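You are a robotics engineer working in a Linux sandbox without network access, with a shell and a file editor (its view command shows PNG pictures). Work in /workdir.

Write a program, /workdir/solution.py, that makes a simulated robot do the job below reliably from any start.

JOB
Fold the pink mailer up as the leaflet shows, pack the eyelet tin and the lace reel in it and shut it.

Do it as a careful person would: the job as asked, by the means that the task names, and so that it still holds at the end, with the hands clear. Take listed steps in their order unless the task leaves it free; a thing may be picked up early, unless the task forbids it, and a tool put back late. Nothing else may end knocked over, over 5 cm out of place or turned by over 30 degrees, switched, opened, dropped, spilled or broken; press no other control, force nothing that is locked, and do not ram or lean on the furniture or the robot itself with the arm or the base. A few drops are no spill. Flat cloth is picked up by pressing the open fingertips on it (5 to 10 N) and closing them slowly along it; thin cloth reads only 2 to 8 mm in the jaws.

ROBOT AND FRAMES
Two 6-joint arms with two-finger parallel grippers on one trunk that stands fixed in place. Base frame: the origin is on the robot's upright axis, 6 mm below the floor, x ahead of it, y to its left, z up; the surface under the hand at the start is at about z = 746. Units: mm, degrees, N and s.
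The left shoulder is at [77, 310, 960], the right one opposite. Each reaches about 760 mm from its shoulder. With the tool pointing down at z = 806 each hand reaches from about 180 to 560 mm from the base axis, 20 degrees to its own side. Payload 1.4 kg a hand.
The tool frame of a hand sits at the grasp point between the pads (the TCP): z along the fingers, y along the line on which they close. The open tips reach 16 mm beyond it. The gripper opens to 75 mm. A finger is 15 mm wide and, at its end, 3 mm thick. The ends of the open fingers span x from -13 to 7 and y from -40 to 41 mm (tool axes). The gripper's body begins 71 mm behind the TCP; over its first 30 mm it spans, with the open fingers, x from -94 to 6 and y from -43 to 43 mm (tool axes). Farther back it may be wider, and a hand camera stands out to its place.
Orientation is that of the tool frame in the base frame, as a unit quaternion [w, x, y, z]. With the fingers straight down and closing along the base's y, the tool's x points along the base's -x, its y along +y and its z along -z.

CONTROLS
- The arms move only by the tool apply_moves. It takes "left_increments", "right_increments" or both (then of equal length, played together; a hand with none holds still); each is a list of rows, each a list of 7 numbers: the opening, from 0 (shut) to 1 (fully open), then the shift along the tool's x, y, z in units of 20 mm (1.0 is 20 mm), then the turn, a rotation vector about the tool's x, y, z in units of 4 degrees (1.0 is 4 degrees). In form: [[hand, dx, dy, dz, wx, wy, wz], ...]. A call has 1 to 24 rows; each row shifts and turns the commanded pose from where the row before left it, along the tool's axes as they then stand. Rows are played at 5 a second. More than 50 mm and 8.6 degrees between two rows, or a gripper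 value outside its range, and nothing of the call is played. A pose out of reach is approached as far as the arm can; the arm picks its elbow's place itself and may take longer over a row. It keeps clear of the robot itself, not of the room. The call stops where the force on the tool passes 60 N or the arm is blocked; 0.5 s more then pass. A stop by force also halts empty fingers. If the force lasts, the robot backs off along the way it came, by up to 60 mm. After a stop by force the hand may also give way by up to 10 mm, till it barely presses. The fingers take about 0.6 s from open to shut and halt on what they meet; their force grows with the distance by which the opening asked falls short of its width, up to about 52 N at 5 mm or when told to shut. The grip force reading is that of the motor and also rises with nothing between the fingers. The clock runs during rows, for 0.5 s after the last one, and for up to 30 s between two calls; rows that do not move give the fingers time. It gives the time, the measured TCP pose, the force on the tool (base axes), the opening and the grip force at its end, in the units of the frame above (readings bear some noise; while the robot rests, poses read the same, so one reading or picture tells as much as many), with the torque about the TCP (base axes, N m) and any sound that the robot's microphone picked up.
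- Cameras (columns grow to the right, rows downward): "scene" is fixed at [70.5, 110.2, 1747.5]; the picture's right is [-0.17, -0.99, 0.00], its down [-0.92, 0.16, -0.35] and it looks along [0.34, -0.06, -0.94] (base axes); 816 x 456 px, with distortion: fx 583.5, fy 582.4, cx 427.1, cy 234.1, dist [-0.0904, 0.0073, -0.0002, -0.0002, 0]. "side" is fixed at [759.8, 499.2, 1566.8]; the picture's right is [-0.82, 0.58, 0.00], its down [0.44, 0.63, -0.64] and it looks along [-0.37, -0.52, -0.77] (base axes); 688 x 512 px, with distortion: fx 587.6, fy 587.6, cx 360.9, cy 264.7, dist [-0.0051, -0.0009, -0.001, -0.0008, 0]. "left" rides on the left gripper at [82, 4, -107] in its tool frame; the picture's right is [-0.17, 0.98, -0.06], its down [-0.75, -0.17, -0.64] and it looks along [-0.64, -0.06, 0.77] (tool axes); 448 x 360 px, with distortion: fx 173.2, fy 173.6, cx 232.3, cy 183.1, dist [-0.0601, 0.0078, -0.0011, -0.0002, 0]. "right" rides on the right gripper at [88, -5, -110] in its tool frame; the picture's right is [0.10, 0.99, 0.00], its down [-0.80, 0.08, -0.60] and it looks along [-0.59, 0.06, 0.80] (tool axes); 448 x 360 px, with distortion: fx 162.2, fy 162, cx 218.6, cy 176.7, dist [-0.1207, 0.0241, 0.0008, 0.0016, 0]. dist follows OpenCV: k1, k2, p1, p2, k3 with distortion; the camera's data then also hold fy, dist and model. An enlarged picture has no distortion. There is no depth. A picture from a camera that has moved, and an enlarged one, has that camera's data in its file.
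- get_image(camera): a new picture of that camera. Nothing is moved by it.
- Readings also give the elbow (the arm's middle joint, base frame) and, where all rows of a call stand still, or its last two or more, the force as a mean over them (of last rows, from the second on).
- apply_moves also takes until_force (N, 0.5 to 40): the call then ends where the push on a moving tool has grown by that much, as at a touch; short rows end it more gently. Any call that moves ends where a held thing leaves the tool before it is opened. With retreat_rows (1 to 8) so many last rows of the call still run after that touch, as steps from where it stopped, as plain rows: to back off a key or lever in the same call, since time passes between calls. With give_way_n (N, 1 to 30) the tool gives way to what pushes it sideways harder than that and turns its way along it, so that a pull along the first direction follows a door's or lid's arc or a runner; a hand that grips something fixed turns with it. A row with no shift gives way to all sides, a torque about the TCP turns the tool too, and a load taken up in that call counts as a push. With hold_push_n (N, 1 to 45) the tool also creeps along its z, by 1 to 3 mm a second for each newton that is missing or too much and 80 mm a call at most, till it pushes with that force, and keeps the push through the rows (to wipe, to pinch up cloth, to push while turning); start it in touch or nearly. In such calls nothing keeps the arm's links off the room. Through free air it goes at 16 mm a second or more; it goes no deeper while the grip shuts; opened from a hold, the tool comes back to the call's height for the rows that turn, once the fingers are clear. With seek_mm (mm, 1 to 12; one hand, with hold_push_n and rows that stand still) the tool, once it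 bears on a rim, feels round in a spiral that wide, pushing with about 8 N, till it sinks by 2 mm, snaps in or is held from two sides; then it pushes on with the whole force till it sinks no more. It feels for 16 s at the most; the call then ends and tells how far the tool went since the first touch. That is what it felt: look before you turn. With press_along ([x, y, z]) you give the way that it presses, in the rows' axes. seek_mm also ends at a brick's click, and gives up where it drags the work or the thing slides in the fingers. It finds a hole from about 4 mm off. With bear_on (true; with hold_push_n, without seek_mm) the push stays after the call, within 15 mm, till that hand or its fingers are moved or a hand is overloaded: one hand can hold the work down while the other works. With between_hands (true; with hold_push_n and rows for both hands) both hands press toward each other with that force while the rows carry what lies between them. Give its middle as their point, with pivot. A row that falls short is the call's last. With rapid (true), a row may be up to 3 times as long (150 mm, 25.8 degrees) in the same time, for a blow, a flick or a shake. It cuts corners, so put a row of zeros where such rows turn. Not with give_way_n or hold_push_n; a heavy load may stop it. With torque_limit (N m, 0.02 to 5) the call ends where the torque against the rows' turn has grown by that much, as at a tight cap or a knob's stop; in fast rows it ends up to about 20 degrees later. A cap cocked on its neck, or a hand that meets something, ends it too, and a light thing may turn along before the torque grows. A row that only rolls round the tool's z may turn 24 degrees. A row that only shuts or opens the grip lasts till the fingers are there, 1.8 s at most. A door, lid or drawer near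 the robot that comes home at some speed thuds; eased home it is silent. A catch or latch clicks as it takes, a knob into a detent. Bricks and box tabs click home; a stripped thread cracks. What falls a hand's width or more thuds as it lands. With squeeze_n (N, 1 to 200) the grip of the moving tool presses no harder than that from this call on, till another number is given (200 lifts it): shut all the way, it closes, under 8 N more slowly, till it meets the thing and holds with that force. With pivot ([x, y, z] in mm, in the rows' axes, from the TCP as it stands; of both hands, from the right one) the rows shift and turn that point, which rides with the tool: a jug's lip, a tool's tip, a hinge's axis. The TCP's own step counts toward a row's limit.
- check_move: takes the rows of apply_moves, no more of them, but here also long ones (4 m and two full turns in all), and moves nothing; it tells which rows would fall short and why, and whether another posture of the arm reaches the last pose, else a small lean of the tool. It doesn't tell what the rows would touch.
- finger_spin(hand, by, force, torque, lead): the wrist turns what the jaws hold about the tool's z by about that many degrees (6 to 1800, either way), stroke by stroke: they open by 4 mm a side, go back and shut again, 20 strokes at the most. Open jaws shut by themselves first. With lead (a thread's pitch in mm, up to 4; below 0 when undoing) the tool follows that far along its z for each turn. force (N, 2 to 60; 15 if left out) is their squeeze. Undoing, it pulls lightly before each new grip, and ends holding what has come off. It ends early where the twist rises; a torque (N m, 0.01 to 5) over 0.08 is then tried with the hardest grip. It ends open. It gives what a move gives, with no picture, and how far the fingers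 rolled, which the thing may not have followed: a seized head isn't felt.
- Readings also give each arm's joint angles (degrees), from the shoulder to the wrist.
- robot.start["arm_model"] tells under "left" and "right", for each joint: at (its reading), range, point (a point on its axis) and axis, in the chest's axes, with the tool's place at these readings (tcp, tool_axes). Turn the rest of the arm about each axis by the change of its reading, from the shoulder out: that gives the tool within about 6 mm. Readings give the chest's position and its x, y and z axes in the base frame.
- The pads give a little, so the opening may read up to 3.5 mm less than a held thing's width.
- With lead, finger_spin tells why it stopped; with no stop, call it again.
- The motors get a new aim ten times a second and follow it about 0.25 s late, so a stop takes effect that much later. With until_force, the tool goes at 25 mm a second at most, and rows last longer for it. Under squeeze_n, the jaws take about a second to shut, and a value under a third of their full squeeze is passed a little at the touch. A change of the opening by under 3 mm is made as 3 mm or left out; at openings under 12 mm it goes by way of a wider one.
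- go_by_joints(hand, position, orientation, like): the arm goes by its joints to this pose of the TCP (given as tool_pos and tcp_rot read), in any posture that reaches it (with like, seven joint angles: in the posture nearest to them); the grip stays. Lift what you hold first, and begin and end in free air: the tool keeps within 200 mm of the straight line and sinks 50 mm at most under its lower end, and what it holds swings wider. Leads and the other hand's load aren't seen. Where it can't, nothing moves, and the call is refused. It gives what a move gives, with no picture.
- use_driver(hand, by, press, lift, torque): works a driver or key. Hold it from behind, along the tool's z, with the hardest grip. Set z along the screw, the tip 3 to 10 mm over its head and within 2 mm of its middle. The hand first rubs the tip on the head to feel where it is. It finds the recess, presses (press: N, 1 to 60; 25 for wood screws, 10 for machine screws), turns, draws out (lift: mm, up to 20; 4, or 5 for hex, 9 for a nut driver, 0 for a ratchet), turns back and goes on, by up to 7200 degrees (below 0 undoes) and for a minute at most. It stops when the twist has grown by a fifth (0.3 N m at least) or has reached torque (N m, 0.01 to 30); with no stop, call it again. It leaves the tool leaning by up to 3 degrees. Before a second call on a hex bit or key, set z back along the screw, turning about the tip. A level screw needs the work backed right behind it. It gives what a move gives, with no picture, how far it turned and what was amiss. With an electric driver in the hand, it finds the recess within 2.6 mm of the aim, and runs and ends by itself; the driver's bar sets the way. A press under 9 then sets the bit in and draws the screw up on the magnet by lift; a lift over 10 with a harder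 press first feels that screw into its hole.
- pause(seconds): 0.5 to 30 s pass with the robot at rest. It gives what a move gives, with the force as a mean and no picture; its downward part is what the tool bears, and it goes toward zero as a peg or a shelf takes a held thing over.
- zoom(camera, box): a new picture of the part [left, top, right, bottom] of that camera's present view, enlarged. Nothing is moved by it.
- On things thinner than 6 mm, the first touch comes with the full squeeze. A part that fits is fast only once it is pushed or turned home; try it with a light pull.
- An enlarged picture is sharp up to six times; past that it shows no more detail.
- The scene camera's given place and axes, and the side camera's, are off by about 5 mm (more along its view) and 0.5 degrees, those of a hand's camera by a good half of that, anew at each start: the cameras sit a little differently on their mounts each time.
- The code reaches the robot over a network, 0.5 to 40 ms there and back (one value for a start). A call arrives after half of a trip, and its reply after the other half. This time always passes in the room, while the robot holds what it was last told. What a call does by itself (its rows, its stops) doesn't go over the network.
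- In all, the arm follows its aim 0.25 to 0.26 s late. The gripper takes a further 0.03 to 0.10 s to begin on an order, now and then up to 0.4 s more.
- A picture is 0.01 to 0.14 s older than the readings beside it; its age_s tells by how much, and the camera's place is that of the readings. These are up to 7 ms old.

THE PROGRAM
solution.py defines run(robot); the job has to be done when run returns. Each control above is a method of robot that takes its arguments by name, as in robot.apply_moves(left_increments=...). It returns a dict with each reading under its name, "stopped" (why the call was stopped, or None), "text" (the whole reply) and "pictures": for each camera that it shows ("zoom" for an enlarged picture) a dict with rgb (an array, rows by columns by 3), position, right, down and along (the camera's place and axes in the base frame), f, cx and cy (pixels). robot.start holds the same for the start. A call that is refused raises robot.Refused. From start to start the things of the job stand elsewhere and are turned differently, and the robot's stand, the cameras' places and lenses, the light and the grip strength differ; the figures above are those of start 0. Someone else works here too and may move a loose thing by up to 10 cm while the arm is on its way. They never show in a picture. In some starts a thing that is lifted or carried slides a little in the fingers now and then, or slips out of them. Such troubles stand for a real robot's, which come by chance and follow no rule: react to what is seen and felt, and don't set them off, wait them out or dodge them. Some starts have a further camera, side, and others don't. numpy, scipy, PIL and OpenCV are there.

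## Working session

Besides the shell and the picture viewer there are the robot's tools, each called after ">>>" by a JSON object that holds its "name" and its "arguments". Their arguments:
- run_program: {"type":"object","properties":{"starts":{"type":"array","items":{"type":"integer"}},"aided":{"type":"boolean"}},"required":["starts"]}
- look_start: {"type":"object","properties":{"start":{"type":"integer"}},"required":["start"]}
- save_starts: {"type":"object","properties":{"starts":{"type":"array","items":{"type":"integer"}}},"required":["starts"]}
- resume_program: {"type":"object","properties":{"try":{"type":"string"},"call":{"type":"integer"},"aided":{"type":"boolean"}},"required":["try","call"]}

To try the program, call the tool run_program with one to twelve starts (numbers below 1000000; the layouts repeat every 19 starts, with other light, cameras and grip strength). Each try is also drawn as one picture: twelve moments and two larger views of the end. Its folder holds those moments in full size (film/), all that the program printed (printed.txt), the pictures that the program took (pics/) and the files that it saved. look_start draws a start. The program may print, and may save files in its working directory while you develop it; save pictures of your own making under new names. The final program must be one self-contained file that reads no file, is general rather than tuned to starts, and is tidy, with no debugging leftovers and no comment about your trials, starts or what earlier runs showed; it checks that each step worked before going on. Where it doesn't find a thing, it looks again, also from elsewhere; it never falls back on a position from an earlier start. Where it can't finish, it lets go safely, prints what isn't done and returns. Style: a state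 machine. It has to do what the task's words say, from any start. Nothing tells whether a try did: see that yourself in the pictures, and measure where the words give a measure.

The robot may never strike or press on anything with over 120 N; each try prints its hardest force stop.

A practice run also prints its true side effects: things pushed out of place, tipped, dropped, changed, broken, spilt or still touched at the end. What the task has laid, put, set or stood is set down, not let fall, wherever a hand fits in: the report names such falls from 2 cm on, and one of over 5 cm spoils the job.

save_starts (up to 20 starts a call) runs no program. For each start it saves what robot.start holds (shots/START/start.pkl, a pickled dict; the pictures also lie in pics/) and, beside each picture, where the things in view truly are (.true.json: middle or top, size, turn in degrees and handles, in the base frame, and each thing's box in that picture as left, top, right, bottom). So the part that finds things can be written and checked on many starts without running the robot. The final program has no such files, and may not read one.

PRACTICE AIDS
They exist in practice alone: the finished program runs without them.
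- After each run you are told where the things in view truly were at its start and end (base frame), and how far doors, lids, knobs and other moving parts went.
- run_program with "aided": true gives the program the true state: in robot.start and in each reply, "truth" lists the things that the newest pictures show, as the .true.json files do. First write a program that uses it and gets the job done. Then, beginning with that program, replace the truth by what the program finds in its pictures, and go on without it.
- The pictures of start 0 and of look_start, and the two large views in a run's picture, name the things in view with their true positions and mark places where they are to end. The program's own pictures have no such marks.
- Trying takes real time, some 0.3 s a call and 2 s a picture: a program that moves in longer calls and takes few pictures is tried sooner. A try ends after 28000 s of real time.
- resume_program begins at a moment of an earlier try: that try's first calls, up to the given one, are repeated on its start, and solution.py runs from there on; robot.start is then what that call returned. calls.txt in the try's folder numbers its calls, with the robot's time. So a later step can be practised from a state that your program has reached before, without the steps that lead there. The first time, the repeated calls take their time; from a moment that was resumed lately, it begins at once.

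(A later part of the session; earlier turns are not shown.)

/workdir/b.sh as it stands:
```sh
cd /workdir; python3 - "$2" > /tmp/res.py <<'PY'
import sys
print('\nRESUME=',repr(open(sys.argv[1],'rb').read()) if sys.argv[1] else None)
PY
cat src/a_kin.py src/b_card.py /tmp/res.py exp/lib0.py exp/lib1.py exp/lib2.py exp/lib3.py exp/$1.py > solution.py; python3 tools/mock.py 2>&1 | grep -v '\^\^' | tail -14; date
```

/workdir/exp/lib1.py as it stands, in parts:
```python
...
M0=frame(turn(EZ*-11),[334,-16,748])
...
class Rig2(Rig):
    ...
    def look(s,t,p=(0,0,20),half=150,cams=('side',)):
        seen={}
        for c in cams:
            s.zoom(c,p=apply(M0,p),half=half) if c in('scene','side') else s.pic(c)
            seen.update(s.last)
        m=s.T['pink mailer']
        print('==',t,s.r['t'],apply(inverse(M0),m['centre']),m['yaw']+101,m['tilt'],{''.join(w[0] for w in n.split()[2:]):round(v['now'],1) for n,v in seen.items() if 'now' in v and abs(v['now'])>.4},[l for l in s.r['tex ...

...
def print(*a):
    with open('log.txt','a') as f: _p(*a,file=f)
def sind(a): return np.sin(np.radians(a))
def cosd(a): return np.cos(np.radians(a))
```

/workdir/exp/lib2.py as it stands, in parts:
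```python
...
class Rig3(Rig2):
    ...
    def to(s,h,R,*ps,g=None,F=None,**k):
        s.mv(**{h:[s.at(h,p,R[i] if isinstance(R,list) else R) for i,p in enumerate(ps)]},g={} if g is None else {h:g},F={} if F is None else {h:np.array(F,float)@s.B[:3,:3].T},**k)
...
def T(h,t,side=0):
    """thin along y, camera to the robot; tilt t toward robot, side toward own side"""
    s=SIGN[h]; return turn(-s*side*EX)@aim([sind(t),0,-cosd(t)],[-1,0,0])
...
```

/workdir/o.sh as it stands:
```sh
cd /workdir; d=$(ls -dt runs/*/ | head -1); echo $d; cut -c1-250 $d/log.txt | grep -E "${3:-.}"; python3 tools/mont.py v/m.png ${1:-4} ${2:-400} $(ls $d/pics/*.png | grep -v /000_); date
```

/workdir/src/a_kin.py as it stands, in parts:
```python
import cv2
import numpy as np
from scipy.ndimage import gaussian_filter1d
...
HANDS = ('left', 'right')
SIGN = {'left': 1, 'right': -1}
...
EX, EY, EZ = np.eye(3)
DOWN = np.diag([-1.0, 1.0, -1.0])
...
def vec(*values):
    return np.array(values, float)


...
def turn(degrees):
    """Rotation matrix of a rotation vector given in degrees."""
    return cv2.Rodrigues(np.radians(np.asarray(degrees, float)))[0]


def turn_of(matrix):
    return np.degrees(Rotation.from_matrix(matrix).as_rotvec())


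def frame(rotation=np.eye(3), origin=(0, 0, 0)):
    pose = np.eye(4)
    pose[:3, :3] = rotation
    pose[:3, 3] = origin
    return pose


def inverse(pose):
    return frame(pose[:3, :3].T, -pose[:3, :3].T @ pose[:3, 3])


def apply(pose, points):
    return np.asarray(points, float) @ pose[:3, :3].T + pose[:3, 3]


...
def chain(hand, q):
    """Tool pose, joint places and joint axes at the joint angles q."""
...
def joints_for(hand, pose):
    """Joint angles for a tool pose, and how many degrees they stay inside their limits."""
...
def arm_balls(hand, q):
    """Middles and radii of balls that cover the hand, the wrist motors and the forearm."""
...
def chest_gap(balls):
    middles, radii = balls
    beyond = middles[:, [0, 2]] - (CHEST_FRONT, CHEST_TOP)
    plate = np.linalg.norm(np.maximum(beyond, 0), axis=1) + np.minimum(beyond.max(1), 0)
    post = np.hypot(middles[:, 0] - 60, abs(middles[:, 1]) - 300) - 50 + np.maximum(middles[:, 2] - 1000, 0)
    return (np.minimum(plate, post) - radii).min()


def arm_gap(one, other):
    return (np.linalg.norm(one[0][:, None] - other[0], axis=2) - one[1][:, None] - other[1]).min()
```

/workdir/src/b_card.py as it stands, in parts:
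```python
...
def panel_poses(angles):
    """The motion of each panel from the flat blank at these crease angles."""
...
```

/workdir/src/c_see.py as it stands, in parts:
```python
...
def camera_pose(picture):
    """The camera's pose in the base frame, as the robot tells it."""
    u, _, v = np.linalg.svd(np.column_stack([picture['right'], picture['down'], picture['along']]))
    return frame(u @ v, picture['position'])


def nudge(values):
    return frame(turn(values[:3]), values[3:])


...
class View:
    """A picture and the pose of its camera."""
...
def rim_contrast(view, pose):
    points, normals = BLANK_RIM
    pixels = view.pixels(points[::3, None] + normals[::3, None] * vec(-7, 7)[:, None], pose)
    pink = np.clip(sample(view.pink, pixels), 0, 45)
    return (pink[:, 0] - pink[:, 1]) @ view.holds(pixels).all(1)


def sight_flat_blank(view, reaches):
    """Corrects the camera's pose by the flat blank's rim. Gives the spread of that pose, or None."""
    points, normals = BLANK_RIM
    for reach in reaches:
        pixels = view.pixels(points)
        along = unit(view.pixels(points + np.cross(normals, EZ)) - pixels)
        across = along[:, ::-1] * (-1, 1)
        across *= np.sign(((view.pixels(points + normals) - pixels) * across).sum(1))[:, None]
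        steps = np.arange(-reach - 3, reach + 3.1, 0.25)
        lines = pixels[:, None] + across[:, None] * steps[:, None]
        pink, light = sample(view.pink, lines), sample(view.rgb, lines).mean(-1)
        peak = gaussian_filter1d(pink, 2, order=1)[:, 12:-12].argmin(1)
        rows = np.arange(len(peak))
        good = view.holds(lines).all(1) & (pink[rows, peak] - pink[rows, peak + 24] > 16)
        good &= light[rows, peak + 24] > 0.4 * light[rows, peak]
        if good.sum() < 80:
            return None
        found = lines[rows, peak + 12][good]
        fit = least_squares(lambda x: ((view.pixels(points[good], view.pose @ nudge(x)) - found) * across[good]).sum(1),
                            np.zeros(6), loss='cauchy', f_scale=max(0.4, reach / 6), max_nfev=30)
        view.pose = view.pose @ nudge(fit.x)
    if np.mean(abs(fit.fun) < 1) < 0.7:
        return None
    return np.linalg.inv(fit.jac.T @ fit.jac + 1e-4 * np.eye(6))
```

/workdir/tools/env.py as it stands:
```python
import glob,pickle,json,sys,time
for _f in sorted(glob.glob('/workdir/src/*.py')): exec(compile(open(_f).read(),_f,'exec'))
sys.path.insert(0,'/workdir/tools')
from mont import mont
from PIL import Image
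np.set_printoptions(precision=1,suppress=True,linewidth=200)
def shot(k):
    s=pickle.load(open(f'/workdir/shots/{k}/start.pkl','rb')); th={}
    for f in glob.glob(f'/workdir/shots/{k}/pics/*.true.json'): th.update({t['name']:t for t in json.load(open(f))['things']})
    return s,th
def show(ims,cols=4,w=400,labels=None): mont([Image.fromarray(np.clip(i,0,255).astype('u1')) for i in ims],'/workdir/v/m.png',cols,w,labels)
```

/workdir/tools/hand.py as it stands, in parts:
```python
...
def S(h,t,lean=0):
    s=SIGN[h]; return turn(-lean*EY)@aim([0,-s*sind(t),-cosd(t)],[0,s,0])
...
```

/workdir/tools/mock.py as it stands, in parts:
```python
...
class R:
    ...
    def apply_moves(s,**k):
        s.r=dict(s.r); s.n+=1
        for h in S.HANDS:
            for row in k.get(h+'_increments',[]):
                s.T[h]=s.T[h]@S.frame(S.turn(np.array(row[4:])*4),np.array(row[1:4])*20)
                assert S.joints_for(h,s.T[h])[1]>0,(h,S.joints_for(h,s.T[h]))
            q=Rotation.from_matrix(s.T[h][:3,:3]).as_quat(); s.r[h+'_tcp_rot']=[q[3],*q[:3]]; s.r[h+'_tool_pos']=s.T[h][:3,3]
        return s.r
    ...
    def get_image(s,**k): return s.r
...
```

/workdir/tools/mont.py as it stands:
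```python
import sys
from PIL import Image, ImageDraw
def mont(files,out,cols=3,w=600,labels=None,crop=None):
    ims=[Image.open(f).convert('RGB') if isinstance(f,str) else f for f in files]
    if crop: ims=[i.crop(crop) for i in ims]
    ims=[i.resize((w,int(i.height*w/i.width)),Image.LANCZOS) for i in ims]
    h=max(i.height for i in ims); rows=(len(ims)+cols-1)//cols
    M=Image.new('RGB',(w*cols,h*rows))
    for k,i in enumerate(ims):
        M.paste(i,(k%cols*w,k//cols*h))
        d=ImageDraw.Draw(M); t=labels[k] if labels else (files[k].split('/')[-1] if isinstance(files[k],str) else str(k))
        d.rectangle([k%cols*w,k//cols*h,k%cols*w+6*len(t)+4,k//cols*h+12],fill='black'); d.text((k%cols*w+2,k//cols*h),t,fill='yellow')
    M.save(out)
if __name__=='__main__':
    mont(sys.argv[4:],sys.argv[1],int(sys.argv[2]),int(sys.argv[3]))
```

View /workdir/v/m.png

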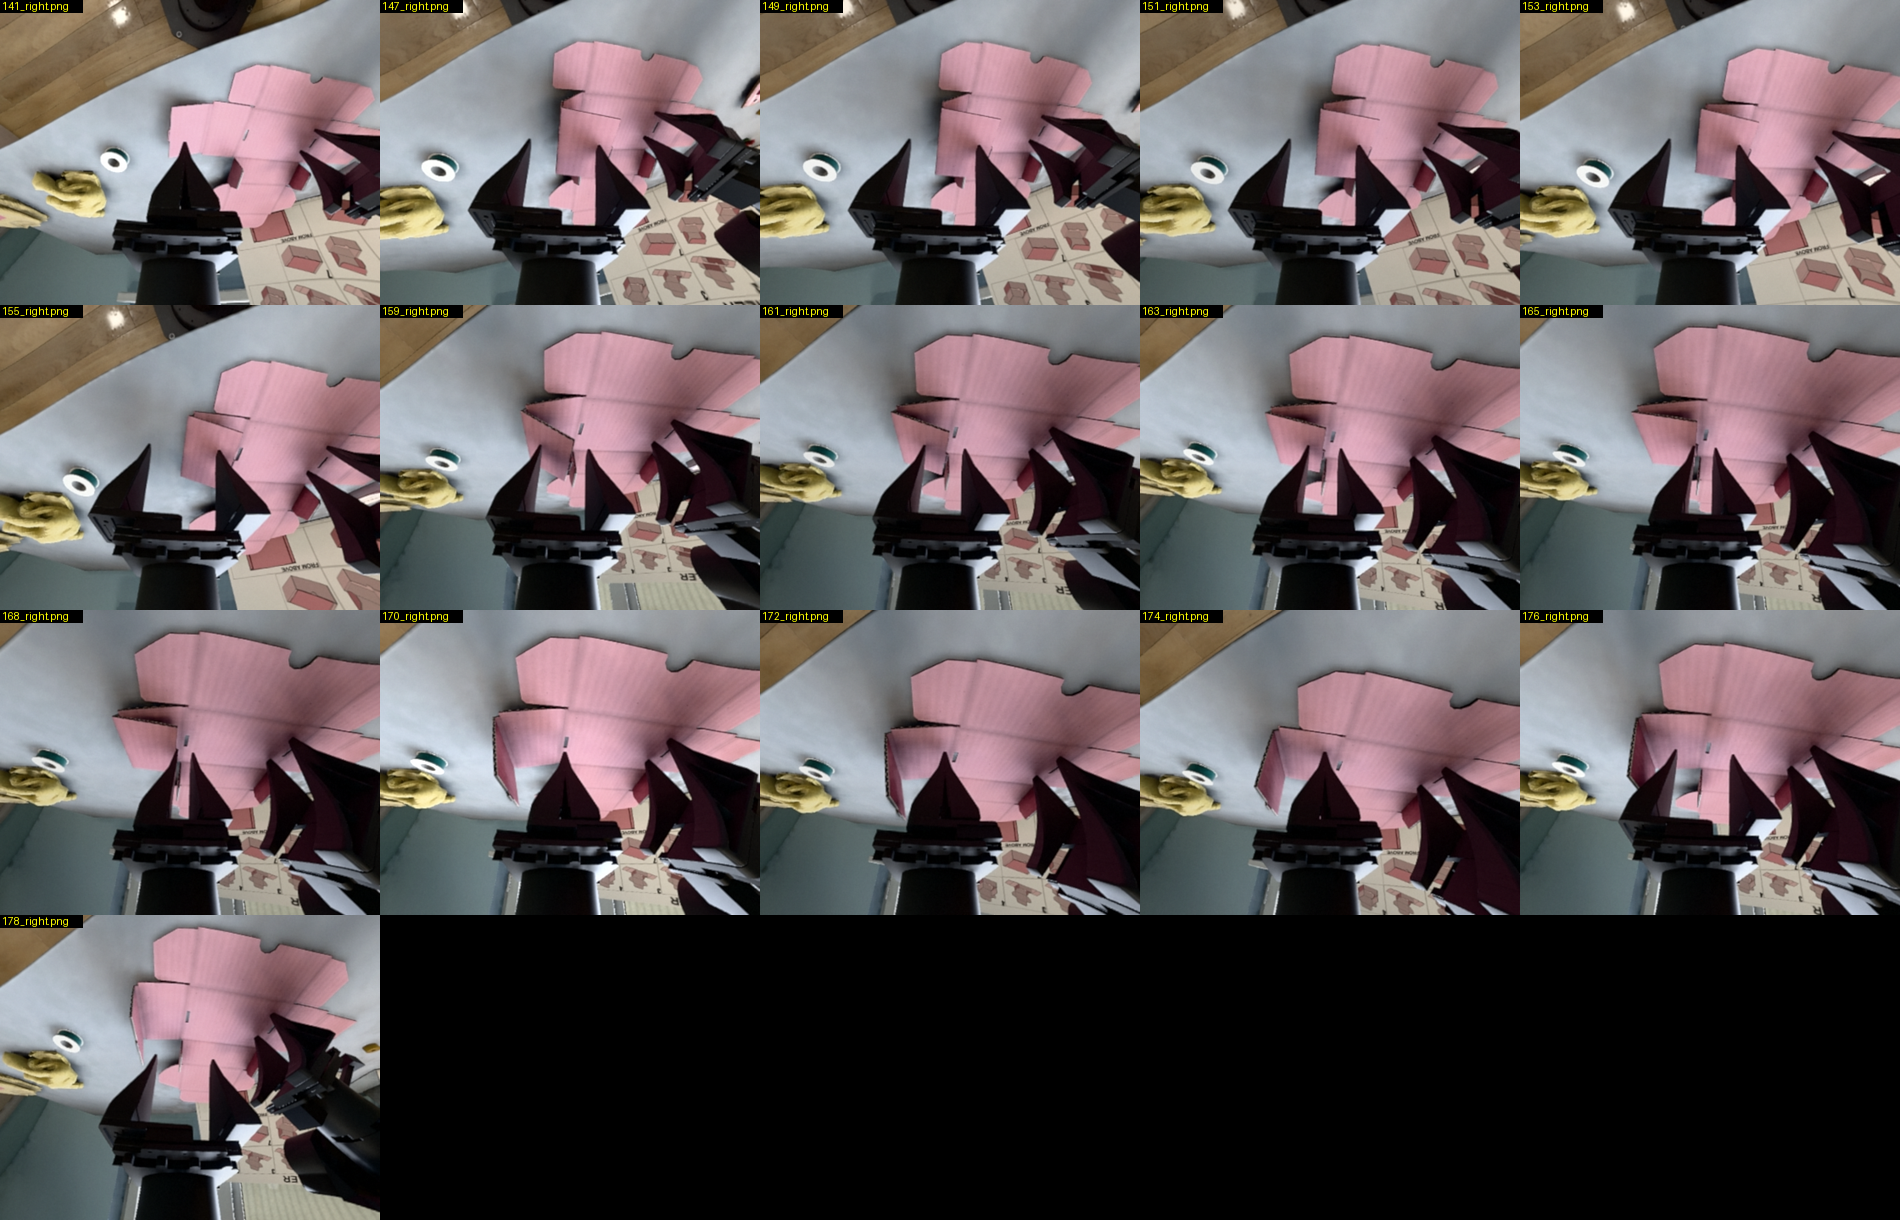

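```bash
cd /workdir
cat > exp/e22.py <<'E'
def run(robot):
    G=Rig3(robot); l,r='left','right'; h=r; s=-1; x=0; t=15
    def L(t,c=('right',)):
        G.look(t,apply(G.B,(0,s*72,5)),30,c); a=[G.T['pink mailer right '+n]['now'] for n in ('outer wall','wall top','inner wall')]
        print('   tab',a,apply(panel_poses(dict(zip(('left outer','left top','left inner'),a)))['left inner'],[0,208.5,0]))
    def W(a,d,f,**k):
        u=vec(0,s*sind(a),cosd(a)); G.to(h,T(h,t,a),*[vec(x,s*78.2,0)+d*u+3.5*vec(0,-s*cosd(a),sind(a))]*2,F=-f*u,v=4,w=4,say='W',**k); L('w')
    W(0,40,0,g=15/75); W(0,40,0,g=0,hold=4,opts=dict(squeeze_n=24)); W(15,40,0); W(30,40,0)
    for f in (10,17,22,27): W(30,40-f/4,f)
    W(30,28,8); W(20,28,8); W(10,28,8); W(3,28,8); W(0,28,8); W(0,24,20); W(0,24,0)
    G.to(h,T(h,t),[x,s*74.7,26],g=.8,hold=3); L('open'); G.to(h,T(h,t),[x,s*74.7,90]); L('gone')
E
sh b.sh e22 runs/032_start0/mark_pinch.pkl
```

```text
mock ok 17
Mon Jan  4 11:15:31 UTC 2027
```

>>> {"name": "resume_program", "arguments": {"try": "032_start0", "call": 140, "aided": true}}

```text
start 0: the program ran to its end; ended at 174 s after 34 calls; force stops 0; side effects: mailer is still touched; mailer right roll is still touched; mailer right inner is still touched; picture: runs/040_start0/film.png
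truly, at the start (base frame, mm): pink mailer middle [334.0, -16.0, 748.0], turned -101.0 degrees; eyelet tin middle [511.0, 215.0, 754.0], turned -42.0 degrees; pink mailer inside top [338.0, -17.0, 749.0], turned -101.0 degrees; lace reel middle [435.0, -224.0, 755.0], turned 5.0 degrees; spacer strip middle [227.0, 436.0, 759.0], turned 12.0 degrees; board rest middle [239.0, 494.0, 752.0], turned -6.0 degrees; spacer strip middle [240.0, 534.0, 759.0], turned -12.0 degrees; spacer strip middle [237.0, 389.0, 759.0], turned 12.0 degrees; pink mailer right inner wall middle [301.0, -189.0, 748.0], turned to -0.0 degrees (shut 90.0, open 0.0); pink mailer right wall top middle [307.0, -157.0, 748.0], turned to -0.0 degrees (shut 90.0, open 0.0); spacer strip middle [178.0, 485.0, 755.0], turned -26.0 degrees; pink mailer right back ear middle [393.0, -126.0, 748.0], turned to 0.0 degrees (shut 90.0, open 0.0); pink mailer right outer wall middle [314.0, -124.0, 748.0], turned to -0.0 degrees (shut 90.0, open 0.0); book back board middle [359.0, 513.0, 769.0], turned -78.0 degrees; spacer strip middle [197.0, 577.0, 756.0], turned 12.0 degrees; pink mailer right lid wing middle [472.0, -134.0, 748.0], turned to 0.0 degrees (shut 90.0, open 0.0)
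truly, at the end (base frame, mm): pink mailer middle [390.0, 11.0, 768.0], turned -104.0 degrees; eyelet tin middle [511.0, 215.0, 754.0], turned -42.0 degrees; pink mailer inside top [394.0, 11.0, 770.0], turned -104.0 degrees; lace reel middle [387.0, -301.0, 755.0], turned 7.0 degrees; pink mailer right inner wall middle [373.0, -56.0, 845.0], turned to 112.1 degrees (shut 90.0, open 0.0); pink mailer right wall top middle [367.0, -84.0, 849.0], turned to 13.5 degrees (shut 90.0, open 0.0); pink mailer right outer wall middle [369.0, -73.0, 817.0], turned to 54.4 degrees (shut 90.0, open 0.0); pink mailer left outer wall middle [414.0, 114.0, 748.0], turned to 15.1 degrees (shut 90.0, open 0.0); pink mailer left back ear middle [478.0, 67.0, 775.0], turned to 102.2 degrees (shut 90.0, open 0.0); pink mailer left front ear middle [336.0, 120.0, 748.0], turned to 13.9 degrees (shut 90.0, open 0.0); pink mailer left wall top middle [422.0, 147.0, 748.0], turned to -0.0 degrees (shut 90.0, open 0.0); pink mailer right back ear middle [446.0, -65.0, 812.0], turned to 102.3 degrees (shut 90.0, open 0.0); pink mailer right front ear middle [292.0, -61.0, 793.0], turned to 0.0 degrees (shut 90.0, open 0.0); pink mailer front wall middle [313.0, 30.0, 768.0], turned to 0.6 degrees (shut 90.0, open 0.0); pink mailer back wall middle [467.0, -6.0, 774.0], turned to 11.5 degrees (shut 90.0, open 0.0); pink mailer left inner wall middle [430.0, 179.0, 748.0], turned to -0.0 degrees (shut 90.0, open 0.0)
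truly, parts that move: pink mailer right inner wall turns from 90 (shut) to 0 (open) degrees: -0 at the start, -0 to 154.4 on the way, 112.1 at the end; pink mailer right wall top turns from 90 (shut) to 0 (open) degrees: -0 at the start, -0 to 25.6 on the way, 13.5 at the end; pink mailer right back ear turns from 90 (shut) to 0 (open) degrees: 0 at the start, 0 to 102.3 on the way, 102.3 at the end; pink mailer right outer wall turns from 90 (shut) to 0 (open) degrees: -0 at the start, -0 to 90.7 on the way, 54.4 at the end; pink mailer right lid wing turns from 90 (shut) to 0 (open) degrees: 0 at the start, 0 to 0 on the way, 0 at the end; pink mailer left outer wall turns from 90 (shut) to 0 (open) degrees: 0 at the start, 0 to 15.1 on the way, 15.1 at the end; pink mailer left back ear turns from 90 (shut) to 0 (open) degrees: 102.3 at the start, 102.2 to 102.3 on the way, 102.2 at the end; pink mailer left front ear turns from 90 (shut) to 0 (open) degrees: 0 at the start, 0 to 13.9 on the way, 13.9 at the end
```

```bash
cd /workdir && sh o.sh 5 380 | grep -v '^=='
```

```text
runs/040_start0/
W r goal [ -0.  -74.7  40. ] tip [ -7.7 -77.9  37.1] F [-3.6 -2.8 -0.7] w 15.0
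   tab [84.8, 20.9, 146.0] [ 0.  62.3  8.3]
W r goal [ -0.  -74.7  40. ] tip [ -6.4 -75.1  37.4] F [-2.8 -2.2 -0.7] w 8.6
   tab [90.7, 18.8, 152.6] [ 0.  66.6  5.9]
W r goal [  0.  -85.2  39.5] tip [ -6.4 -84.6  37. ] F [ 2.1  2.8 -1.3] w 8.3
   tab [76.5, 19.2, 153.0] [ 0.  69.1  8.2]
W r goal [  0.  -95.2  36.4] tip [ -6.4 -93.9  34.2] F [ 2.1  2.6 -3.3] w 8.0
   tab [61.6, 18.9, 153.6] [ 0.  71.8 10.1]
W r goal [ -0.  -93.9  34.2] tip [ -6.3 -93.7  33.3] F [-1.7 -5.3  9.8] w 8.0
   tab [61.6, 18.9, 153.8] [ 0. 72. 10.]
W r goal [ -0.  -93.   32.7] tip [ -6.8 -93.4  32.5] F [-2.  -8.3 15.2] w 8.0
   tab [62.1, 24.1, 154.4] [ 0.  76.6  6.6]
W r goal [  0.  -92.4  31.6] tip [ -7.2 -94.6  30. ] F [ -3.6 -11.1  20.1] w 5.4
   tab [60.4, 25.6, 154.4] [ 0.  78.   5.9]
W r goal [  0.  -91.8  30.5] tip [ -7.8 -94.4  29.5] F [ -3.3 -13.1  25.3] w 5.4
   tab [60.3, 25.6, 154.3] [ 0.  78.   5.9]
W r goal [ -0.  -89.2  26. ] tip [ -6.1 -94.5  30.6] F [ -5.5 -10.1  16.4] w 5.4
   tab [60.4, 25.6, 154.4] [ 0.  78.   5.9]
W r goal [  0.  -84.5  27.5] tip [ -5.4 -88.7  32.8] F [-2.8 -7.4 14.1] w 5.4
   tab [69.9, 25.6, 154.4] [ 0.  77.1  5.7]
W r goal [  0.  -79.6  28.2] tip [ -5.5 -83.1  34.1] F [-2.2 -5.1 13.7] w 5.4
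   tab [79.7, 25.6, 154.4] [ 0.  76.1  5.5]
W r goal [ -0.  -76.2  28.1] tip [ -5.5 -78.9  34.3] F [-2.7 -3.1 11.7] w 5.4
   tab [86.6, 25.6, 154.4] [ 0.  75.5  5.2]
W r goal [ -0.  -74.7  28. ] tip [ -5.7 -76.9  34.4] F [-2.1 -2.7 12.2] w 5.4
   tab [89.7, 25.6, 154.4] [ 0.  75.2  5. ]
W r goal [ -0.  -74.7  24. ] tip [ -9.2 -77.2  31. ] F [-2.2 -1.4 26.8] w 5.4
   tab [90.1, 25.6, 154.4] [ 0.  75.2  5. ]
W r goal [ -0.  -74.7  24. ] tip [ -5.6 -75.8  35. ] F [-1.7 -1.5  9.8] w 5.4
   tab [90.1, 25.5, 154.4] [ 0.  75.1  5. ]
   tab [65.2, 15.0, 118.0] [ 0.  45.8 42.8]
   tab [54.4, 13.5, 112.1] [ 0.  54.  56.1]
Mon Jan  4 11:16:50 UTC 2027
```

```bash
cd /workdir
cat > src/d_arm.py <<'E'


# ---------------------------------------------------------------- moving the arms

TIP = vec(0, 0, 16)
NO_FORCE = vec(0, 0, 0)
STIFFNESS = vec(80, 80, 80, 10, 10, 10)
FRICTION = vec(0.23, 0.23, 0.23, 0.42, 0.45, 0.38)
DROOP = vec(0, 0.015, 0.015, 0, 0, 0)
LINK_MASSES = (1.4, 0.9, 0.46, 0.4, 0.7)


class Trouble(Exception):
    """A step can't go on as planned."""


def reading(reply, hand):
    w, x, y, z = reply[hand + '_tcp_rot']
    return frame(Rotation.from_quat([x, y, z, w]).as_matrix(), reply[hand + '_tool_pos'])


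def blend(first, last, share, point=TIP):
    """A pose between two others, with the given point of the tool on a straight line."""
    rotation = first[:3, :3] @ turn(share * turn_of(first[:3, :3].T @ last[:3, :3]))
    return frame(rotation, (1 - share) * apply(first, point) + share * apply(last, point) - rotation @ point)


def rows_between(first, last, millimetres, degrees):
    step = inverse(first) @ last
    return int(np.ceil(max(np.linalg.norm(step[:3, 3]) / millimetres, np.linalg.norm(turn_of(step[:3, :3])) / degrees)))


def joint_torques(places, axes, point, force):
    return (np.cross(point - places, force) * axes).sum(1) / 1000


def weight_torques(hand, q):
    pose, places, axes = chain(hand, q)
    middles = [*(places[1:4] + places[2:5]) / 2, places[4], apply(pose, (-44, 0, -90))]
    return sum(joint_torques(places, axes, middle, -9.81 * mass * EZ) * (np.arange(6) <= link)
               for link, (middle, mass) in enumerate(zip(middles, LINK_MASSES), 1))


def error_causes(hand, q, lag=np.zeros(6)):
    """What parts the true joint angles from their readings: offset, sag, play under weight, play when driven."""
    weight = weight_torques(hand, q)
    return np.array([np.ones(6), weight, np.tanh(weight / 0.05), np.tanh(lag / 0.1)])


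class Arm:
    """One arm, its calibration and the moves that are queued for it."""

    def __init__(self, hand, start):
        self.hand, self.sign = hand, SIGN[hand]
        self.errors, self.stand = np.zeros((4, 6)), np.eye(4)
        self.read = self.commanded = self.aim = self.goal = reading(start, hand)
        self.mount = inverse(self.read) @ camera_pose(start['pictures'][hand])
        self.width = self.grip = min(start[hand + '_gripper_width'], 75)
        self.q, self.lead = joints_for(hand, self.read)[0], np.zeros(6)
        self.work, self.point, self.force = np.eye(4), TIP, NO_FORCE
        self.queue = []

    def joints(self):
        """The joint readings and the causes of their errors."""
        q = joints_for(self.hand, self.read)[0]
        return q, error_causes(self.hand, q, joints_for(self.hand, self.commanded)[0] - q)

    def pose(self):
        q, causes = self.joints()
        return self.stand @ chain(self.hand, q + (self.errors * causes).sum(0))[0]

    def place(self):
        """Where the tool's working point is, in the frame of the work."""
        return apply(inverse(self.work) @ self.pose(), self.point)

    def joints_at(self, pose):
        return joints_for(self.hand, inverse(self.stand) @ pose)

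    def to(self, place=None, rotation=None, point=None, grip=None, force=NO_FORCE, pace=25, swing=7, rows=1):
        """Queues a straight move of the working point in the frame of the work, pushing with a force at its end."""
        self.point = self.point if point is None else vec(*point)
        self.grip = self.grip if grip is None else grip
        now = inverse(self.work) @ self.goal
        place = apply(now, self.point) if place is None else vec(*place)
        rotation = now[:3, :3] if rotation is None else rotation
        first, last = self.goal, self.work @ frame(rotation, place - rotation @ self.point)
        before, after = self.force, self.work[:3, :3] @ vec(*force)
        count = max(rows, rows_between(first, last, pace, swing))
        for share in np.arange(1, count + 1) / count:
            self.add(blend(first, last, share, self.point), before + share * (after - before))

    def by(self, shift, **how):
        self.to(apply(inverse(self.work) @ self.goal, self.point) + shift, **how)

    def add(self, goal, force):
        """Queues the command under which the soft joints come to a pose and push with a force there."""
        q, room = self.joints_at(goal)
        if room < 0:
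            raise Trouble(f'the {self.hand} arm does not reach')
        causes = error_causes(self.hand, q)
        q = q - (self.errors * causes).sum(0)
        friction = FRICTION + 0.055 * abs(causes[1])
        self.lead = np.clip(self.lead + 8 * (q - self.q), -friction, friction)
        pose, places, axes = chain(self.hand, q)
        push = np.degrees(joint_torques(places, axes, apply(pose, self.point), force) / STIFFNESS)
        aim = q + self.lead + push - DROOP * causes[1]
        if chest_gap(arm_balls(self.hand, aim)) < 15:
            raise Trouble(f'the {self.hand} hand would come too near the chest')
        self.goal, self.force, self.q = goal, force, q
        self.queue.append((chain(self.hand, aim)[0], self.grip, q))

    def row(self, aim, grip):
        step = inverse(self.commanded) @ aim
        self.commanded = aim
        return [float(np.clip(grip / 75, 0, 1)), *step[:3, 3] / 20, *turn_of(step[:3, :3]) / 4]


class Body:
    """Both arms and the calls that move them."""

    def __init__(self, robot):
        self.robot = robot
        self.arms = {hand: Arm(hand, robot.start) for hand in HANDS}
        self.left, self.right = self.arms.values()
        self.news = ''

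    def take(self, reply):
        self.news += reply['text']
        for hand, arm in self.arms.items():
            arm.read, arm.width = reading(reply, hand), reply[hand + '_gripper_width']

    def pause(self, seconds):
        self.take(self.robot.pause(seconds=seconds))

    def check_apart(self):
        paths = [[q for *_, q in arm.queue] or [arm.q] for arm in self.arms.values()]
        for row in range(max(map(len, paths))):
            if arm_gap(*(arm_balls(hand, path[min(row, len(path) - 1)]) for hand, path in zip(HANDS, paths))) < 2:
                raise Trouble('the arms would meet')

    def play(self, **options):
        """Plays the queued moves of both arms together, and goes on where card only slipped in the fingers."""
        self.check_apart()
        self.news = ''
        while self.left.queue or self.right.queue:
            moving = [arm for arm in self.arms.values() if arm.queue]
            rows, steps = {arm.hand: [] for arm in moving}, []
            for step in range(max(len(arm.queue) for arm in moving)):
                targets = [(arm, arm.commanded, *arm.queue[min(step, len(arm.queue) - 1)][:2]) for arm in moving]
                count = max(1, *(rows_between(first, last, 45, 8.4) for _, first, last, _ in targets))
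                if len(steps) + count > 24:
                    break
                steps += [step] * count
                for arm, first, last, grip in targets:
                    rows[arm.hand] += [arm.row(blend(first, last, (k + 1) / count), grip) for k in range(count)]
            reply = self.robot.apply_moves(**{hand + '_increments': rows[hand] for hand in rows}, **options)
            self.take(reply)
            stop = re.search(r'row (\d+)', reply['stopped'] or '')
            played = steps[min(int(stop[1]), len(steps)) - 1 if stop else -1] + 1
            for arm in moving:
                arm.aim, arm.queue = arm.queue[:played][-1][0], arm.queue[played:]
            if reply['stopped']:
                options = {}
                for arm in self.arms.values():
                    arm.commanded, arm.queue = arm.read, arm.queue or [(arm.aim, arm.grip, arm.q)]
                if 'left the tool' not in reply['stopped']:
                    raise Trouble(reply['stopped'])
            elif 'out of reach' in reply['text']:
                self.find_commanded()
                raise Trouble('an arm fell short of its aim')

    def find_commanded(self):
        """Makes the poses where the hands are the commanded ones."""
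        for hand, arm in self.arms.items():
            x, y, z, w = Rotation.from_matrix(arm.read[:3, :3]).as_quat()
            arm.commanded = arm.read
            with contextlib.suppress(self.robot.Refused):
                self.take(self.robot.go_by_joints(hand=hand, position=arm.read[:3, 3].tolist(), orientation=[w, x, y, z]))

    def forget_moves(self):
        for arm in self.arms.values():
            arm.queue, arm.goal, arm.force, arm.q = [], arm.pose(), NO_FORCE, arm.joints()[0]


def sin(degrees):
    return np.sin(np.radians(degrees))


def cos(degrees):
    return np.cos(np.radians(degrees))


def across(arm, back=0, out=0):
    """The jaws close along y, the camera is toward the robot; the hand leans back and out to its own side."""
    return turn(-arm.sign * out * EX) @ turn(-back * EY) @ DOWN


def along(arm, out=0, back=0):
    """The jaws close along x, the camera is on the outside; the hand leans out to its own side and back."""
    return turn(-back * EY) @ turn(-arm.sign * out * EX) @ turn(-arm.sign * 90 * EZ) @ DOWN
E
cat > src/e_cal.py <<'E'


# ---------------------------------------------------------------- calibration on the flat blank

# Rows: joint offsets, sag, play under weight, play when driven, the arm's stand, the camera's mount.
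ERROR_MEANS = np.array([[0] * 6, [0, 0.045, 0.03, 0.3, 0.2, 0], [0] * 6, [-0.15, -0.03, 0, -0.03, -0.04, -0.04],
                        [0] * 6, [0] * 6])
ERROR_SPREADS = np.array([[3] * 6, [0.05, 0.05, 0.05, 0.3, 0.3, 0.3], [0.1, 0.1, 0.1, 0.2, 0.2, 0.2], [0.1] * 6,
                          [0.7, 0.7, 1, 12, 12, 12], [0.3, 0.3, 0.3, 3, 3, 3]])

# Hand postures and fingertip places (x, y to the hand's side, z) from which a hand's camera sights the blank.
SIGHTINGS = [
    (across, 0, 50, (30, 200, 120)), (across, 30, 25, (70, 130, 90)), (across, 45, 0, (50, 70, 100)),
    (across, 20, -15, (0, 40, 70)), (across, 0, 0, (50, 120, 60)), (across, 5, 10, (-10, 170, 70)),
    (along, 45, 0, (0, 110, 70)), (along, 35, 25, (80, 40, 90)), (along, 30, -10, (-20, 10, 60)),
    (along, 0, 0, (-50, 30, 70)), (along, 10, 35, (40, 70, 100)),
]


def sight_from_afar(view):
    """Finds the flat blank in a view whose direction is off by several degrees."""
    turns = [view.pose @ frame(turn((x, y, z))) for x in range(-12, 13, 3) for y in range(-12, 13, 3) for z in (-4, 0, 4)]
    view.pose = max(turns, key=lambda pose: rim_contrast(view, pose))
    return sight_flat_blank(view, (14, 8, 5, 3, 2))


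def fit_arm(arm, blank, mount, sightings):
    """Fits the arm's errors to camera poses that were sighted on the blank. Gives the misses in millimetres."""
    def model(x):
        x = ERROR_MEANS + x.reshape(6, 6) * ERROR_SPREADS
        return x[:4], blank @ nudge(x[4]) @ inverse(blank), mount @ nudge(x[5])

    def misses(x):
        errors, stand, camera = model(x)
        steps = [inverse(stand @ chain(arm.hand, q + (errors * causes).sum(0))[0]) @ blank @ seen @ inverse(camera)
                 for q, causes, seen in sightings]
        return np.array([np.r_[step[:3, 3], 3 * turn_of(step[:3, :3])] for step in steps])

    fit = least_squares(lambda x: np.r_[misses(x).ravel(), x / 2], np.zeros(36), loss='soft_l1', max_nfev=25)
    arm.errors, arm.stand, arm.mount = model(fit.x)
    return np.linalg.norm(misses(fit.x)[:, :3], axis=1)


def park(body, *arms):
    for arm in arms:
        arm.work = np.eye(4)
        arm.to((230, 430 * arm.sign, 930), DOWN, TIP, pace=40, swing=8)
    body.play()


def sighting_poses(arm, blank):
    """The sighting poses that this arm can take, each brought toward the middle of its reach as far as needed."""
    for posture, first, second, (x, y, z) in SIGHTINGS:
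        rotation, place = posture(arm, first, second), apply(blank, (x, y * arm.sign, z))
        for share in np.arange(0, 1, 0.1):
            tip = place + share * (vec(370, 130 * arm.sign, place[2]) - place)
            q, room = arm.joints_at(frame(rotation, tip - rotation @ TIP))
            if room > 6 and chest_gap(arm_balls(arm.hand, q)) > 45:
                yield tip, rotation
                break


def calibrate_arm(body, arm, blank):
    shots = []
    for tip, rotation in list(sighting_poses(arm, blank)):
        arm.to(tip, rotation, TIP, grip=0, pace=40, swing=8)
        arm.to()
        body.play()
        picture = body.robot.get_image(camera=arm.hand)['pictures'][arm.hand]
        mount = inverse(arm.read) @ camera_pose(picture)
        shots.append((*arm.joints(), View(picture, inverse(blank) @ arm.pose() @ arm.mount)))
    park(body, arm)
    sightings = [(q, causes, view.pose) for q, causes, view in shots if sight_from_afar(view)]
    if len(sightings) < 6 or np.median(fit_arm(arm, blank, mount, sightings)) > 1.5:
        raise Trouble(f'the {arm.hand} camera does not find the blank where it lay')
    body.forget_moves()
E
python3 - <<'E'
import re
p='/workdir/src/a_kin.py'; s=open(p).read(); s=s.replace("import cv2\n","import contextlib\nimport re\n\nimport cv2\n",1); open(p,'w').write(s)
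p='/workdir/src/c_see.py'; s=open(p).read()
s=s.replace('''Gives the spread of that pose, or None."""''','''Tells whether the rim was found."""''').replace('''        if good.sum() < 80:
            return None''','''        if good.sum() < 80:
            return False''').replace('''    if np.mean(abs(fit.fun) < 1) < 0.7:
        return None
    return np.linalg.inv(fit.jac.T @ fit.jac + 1e-4 * np.eye(6))''','''    return np.mean(abs(fit.fun) < 1) > 0.7''')
open(p,'w').write(s)
E
cat > tools/t12.py <<'E'
from env import *
import hand as H
s,_=shot(0); B=type('R',(),{'start':s}); b=Body(B)
for a in b.arms.values():
    print(abs(across(a,20,30)-H.T(a.hand,20,30)).max(),abs(along(a,20,30)-H.S(a.hand,20,30)).max())
E
cd tools; python3 t12.py; cat t7.py | head -30
```

```text
1.787681114251427e-12 1.787681114251427e-12
1.787681114251427e-12 1.787681114251427e-12
from flatfit import *
import json
from mont import mont
from PIL import Image
ims=[]
for k in range(19):
    s=pickle.load(open(f'shots/{k}/start.pkl','rb')); th={}
    for c in ('left','right','side','scene'):
        try: th.update({t['name']:t for t in json.load(open(f'shots/{k}/pics/000_{c}.true.json'))['things']})
        except Exception as e: pass
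    m=th['pink mailer']; z=m['centre'][2]; c=s['pictures']['scene']
    X,Y=np.meshgrid(np.arange(900,50,-3.),np.arange(520,-520,-3.),indexing='ij')
    u=proj(c,apply(inverse(campose(c)),np.stack([X,Y,X*0+z],-1))).astype('f4'); im=cv2.remap(c['rgb'],u[...,0],u[...,1],1)
    cv2.line(im,(0,243),(400,243),(255,255,0)); cv2.drawMarker(im,(173,167),(0,255,0)); ims.append(Image.fromarray(im))
    M=frame(turn(EZ*(m['yaw']+90)),m['centre'])
    print(k,m['centre'][:2],m['yaw']+90,*[apply(inverse(M),th[n]['centre'])[:2].round() if n in th else None for n in ('eyelet tin','lace reel')])
mont(ims,'v/m.png',5,347)
```

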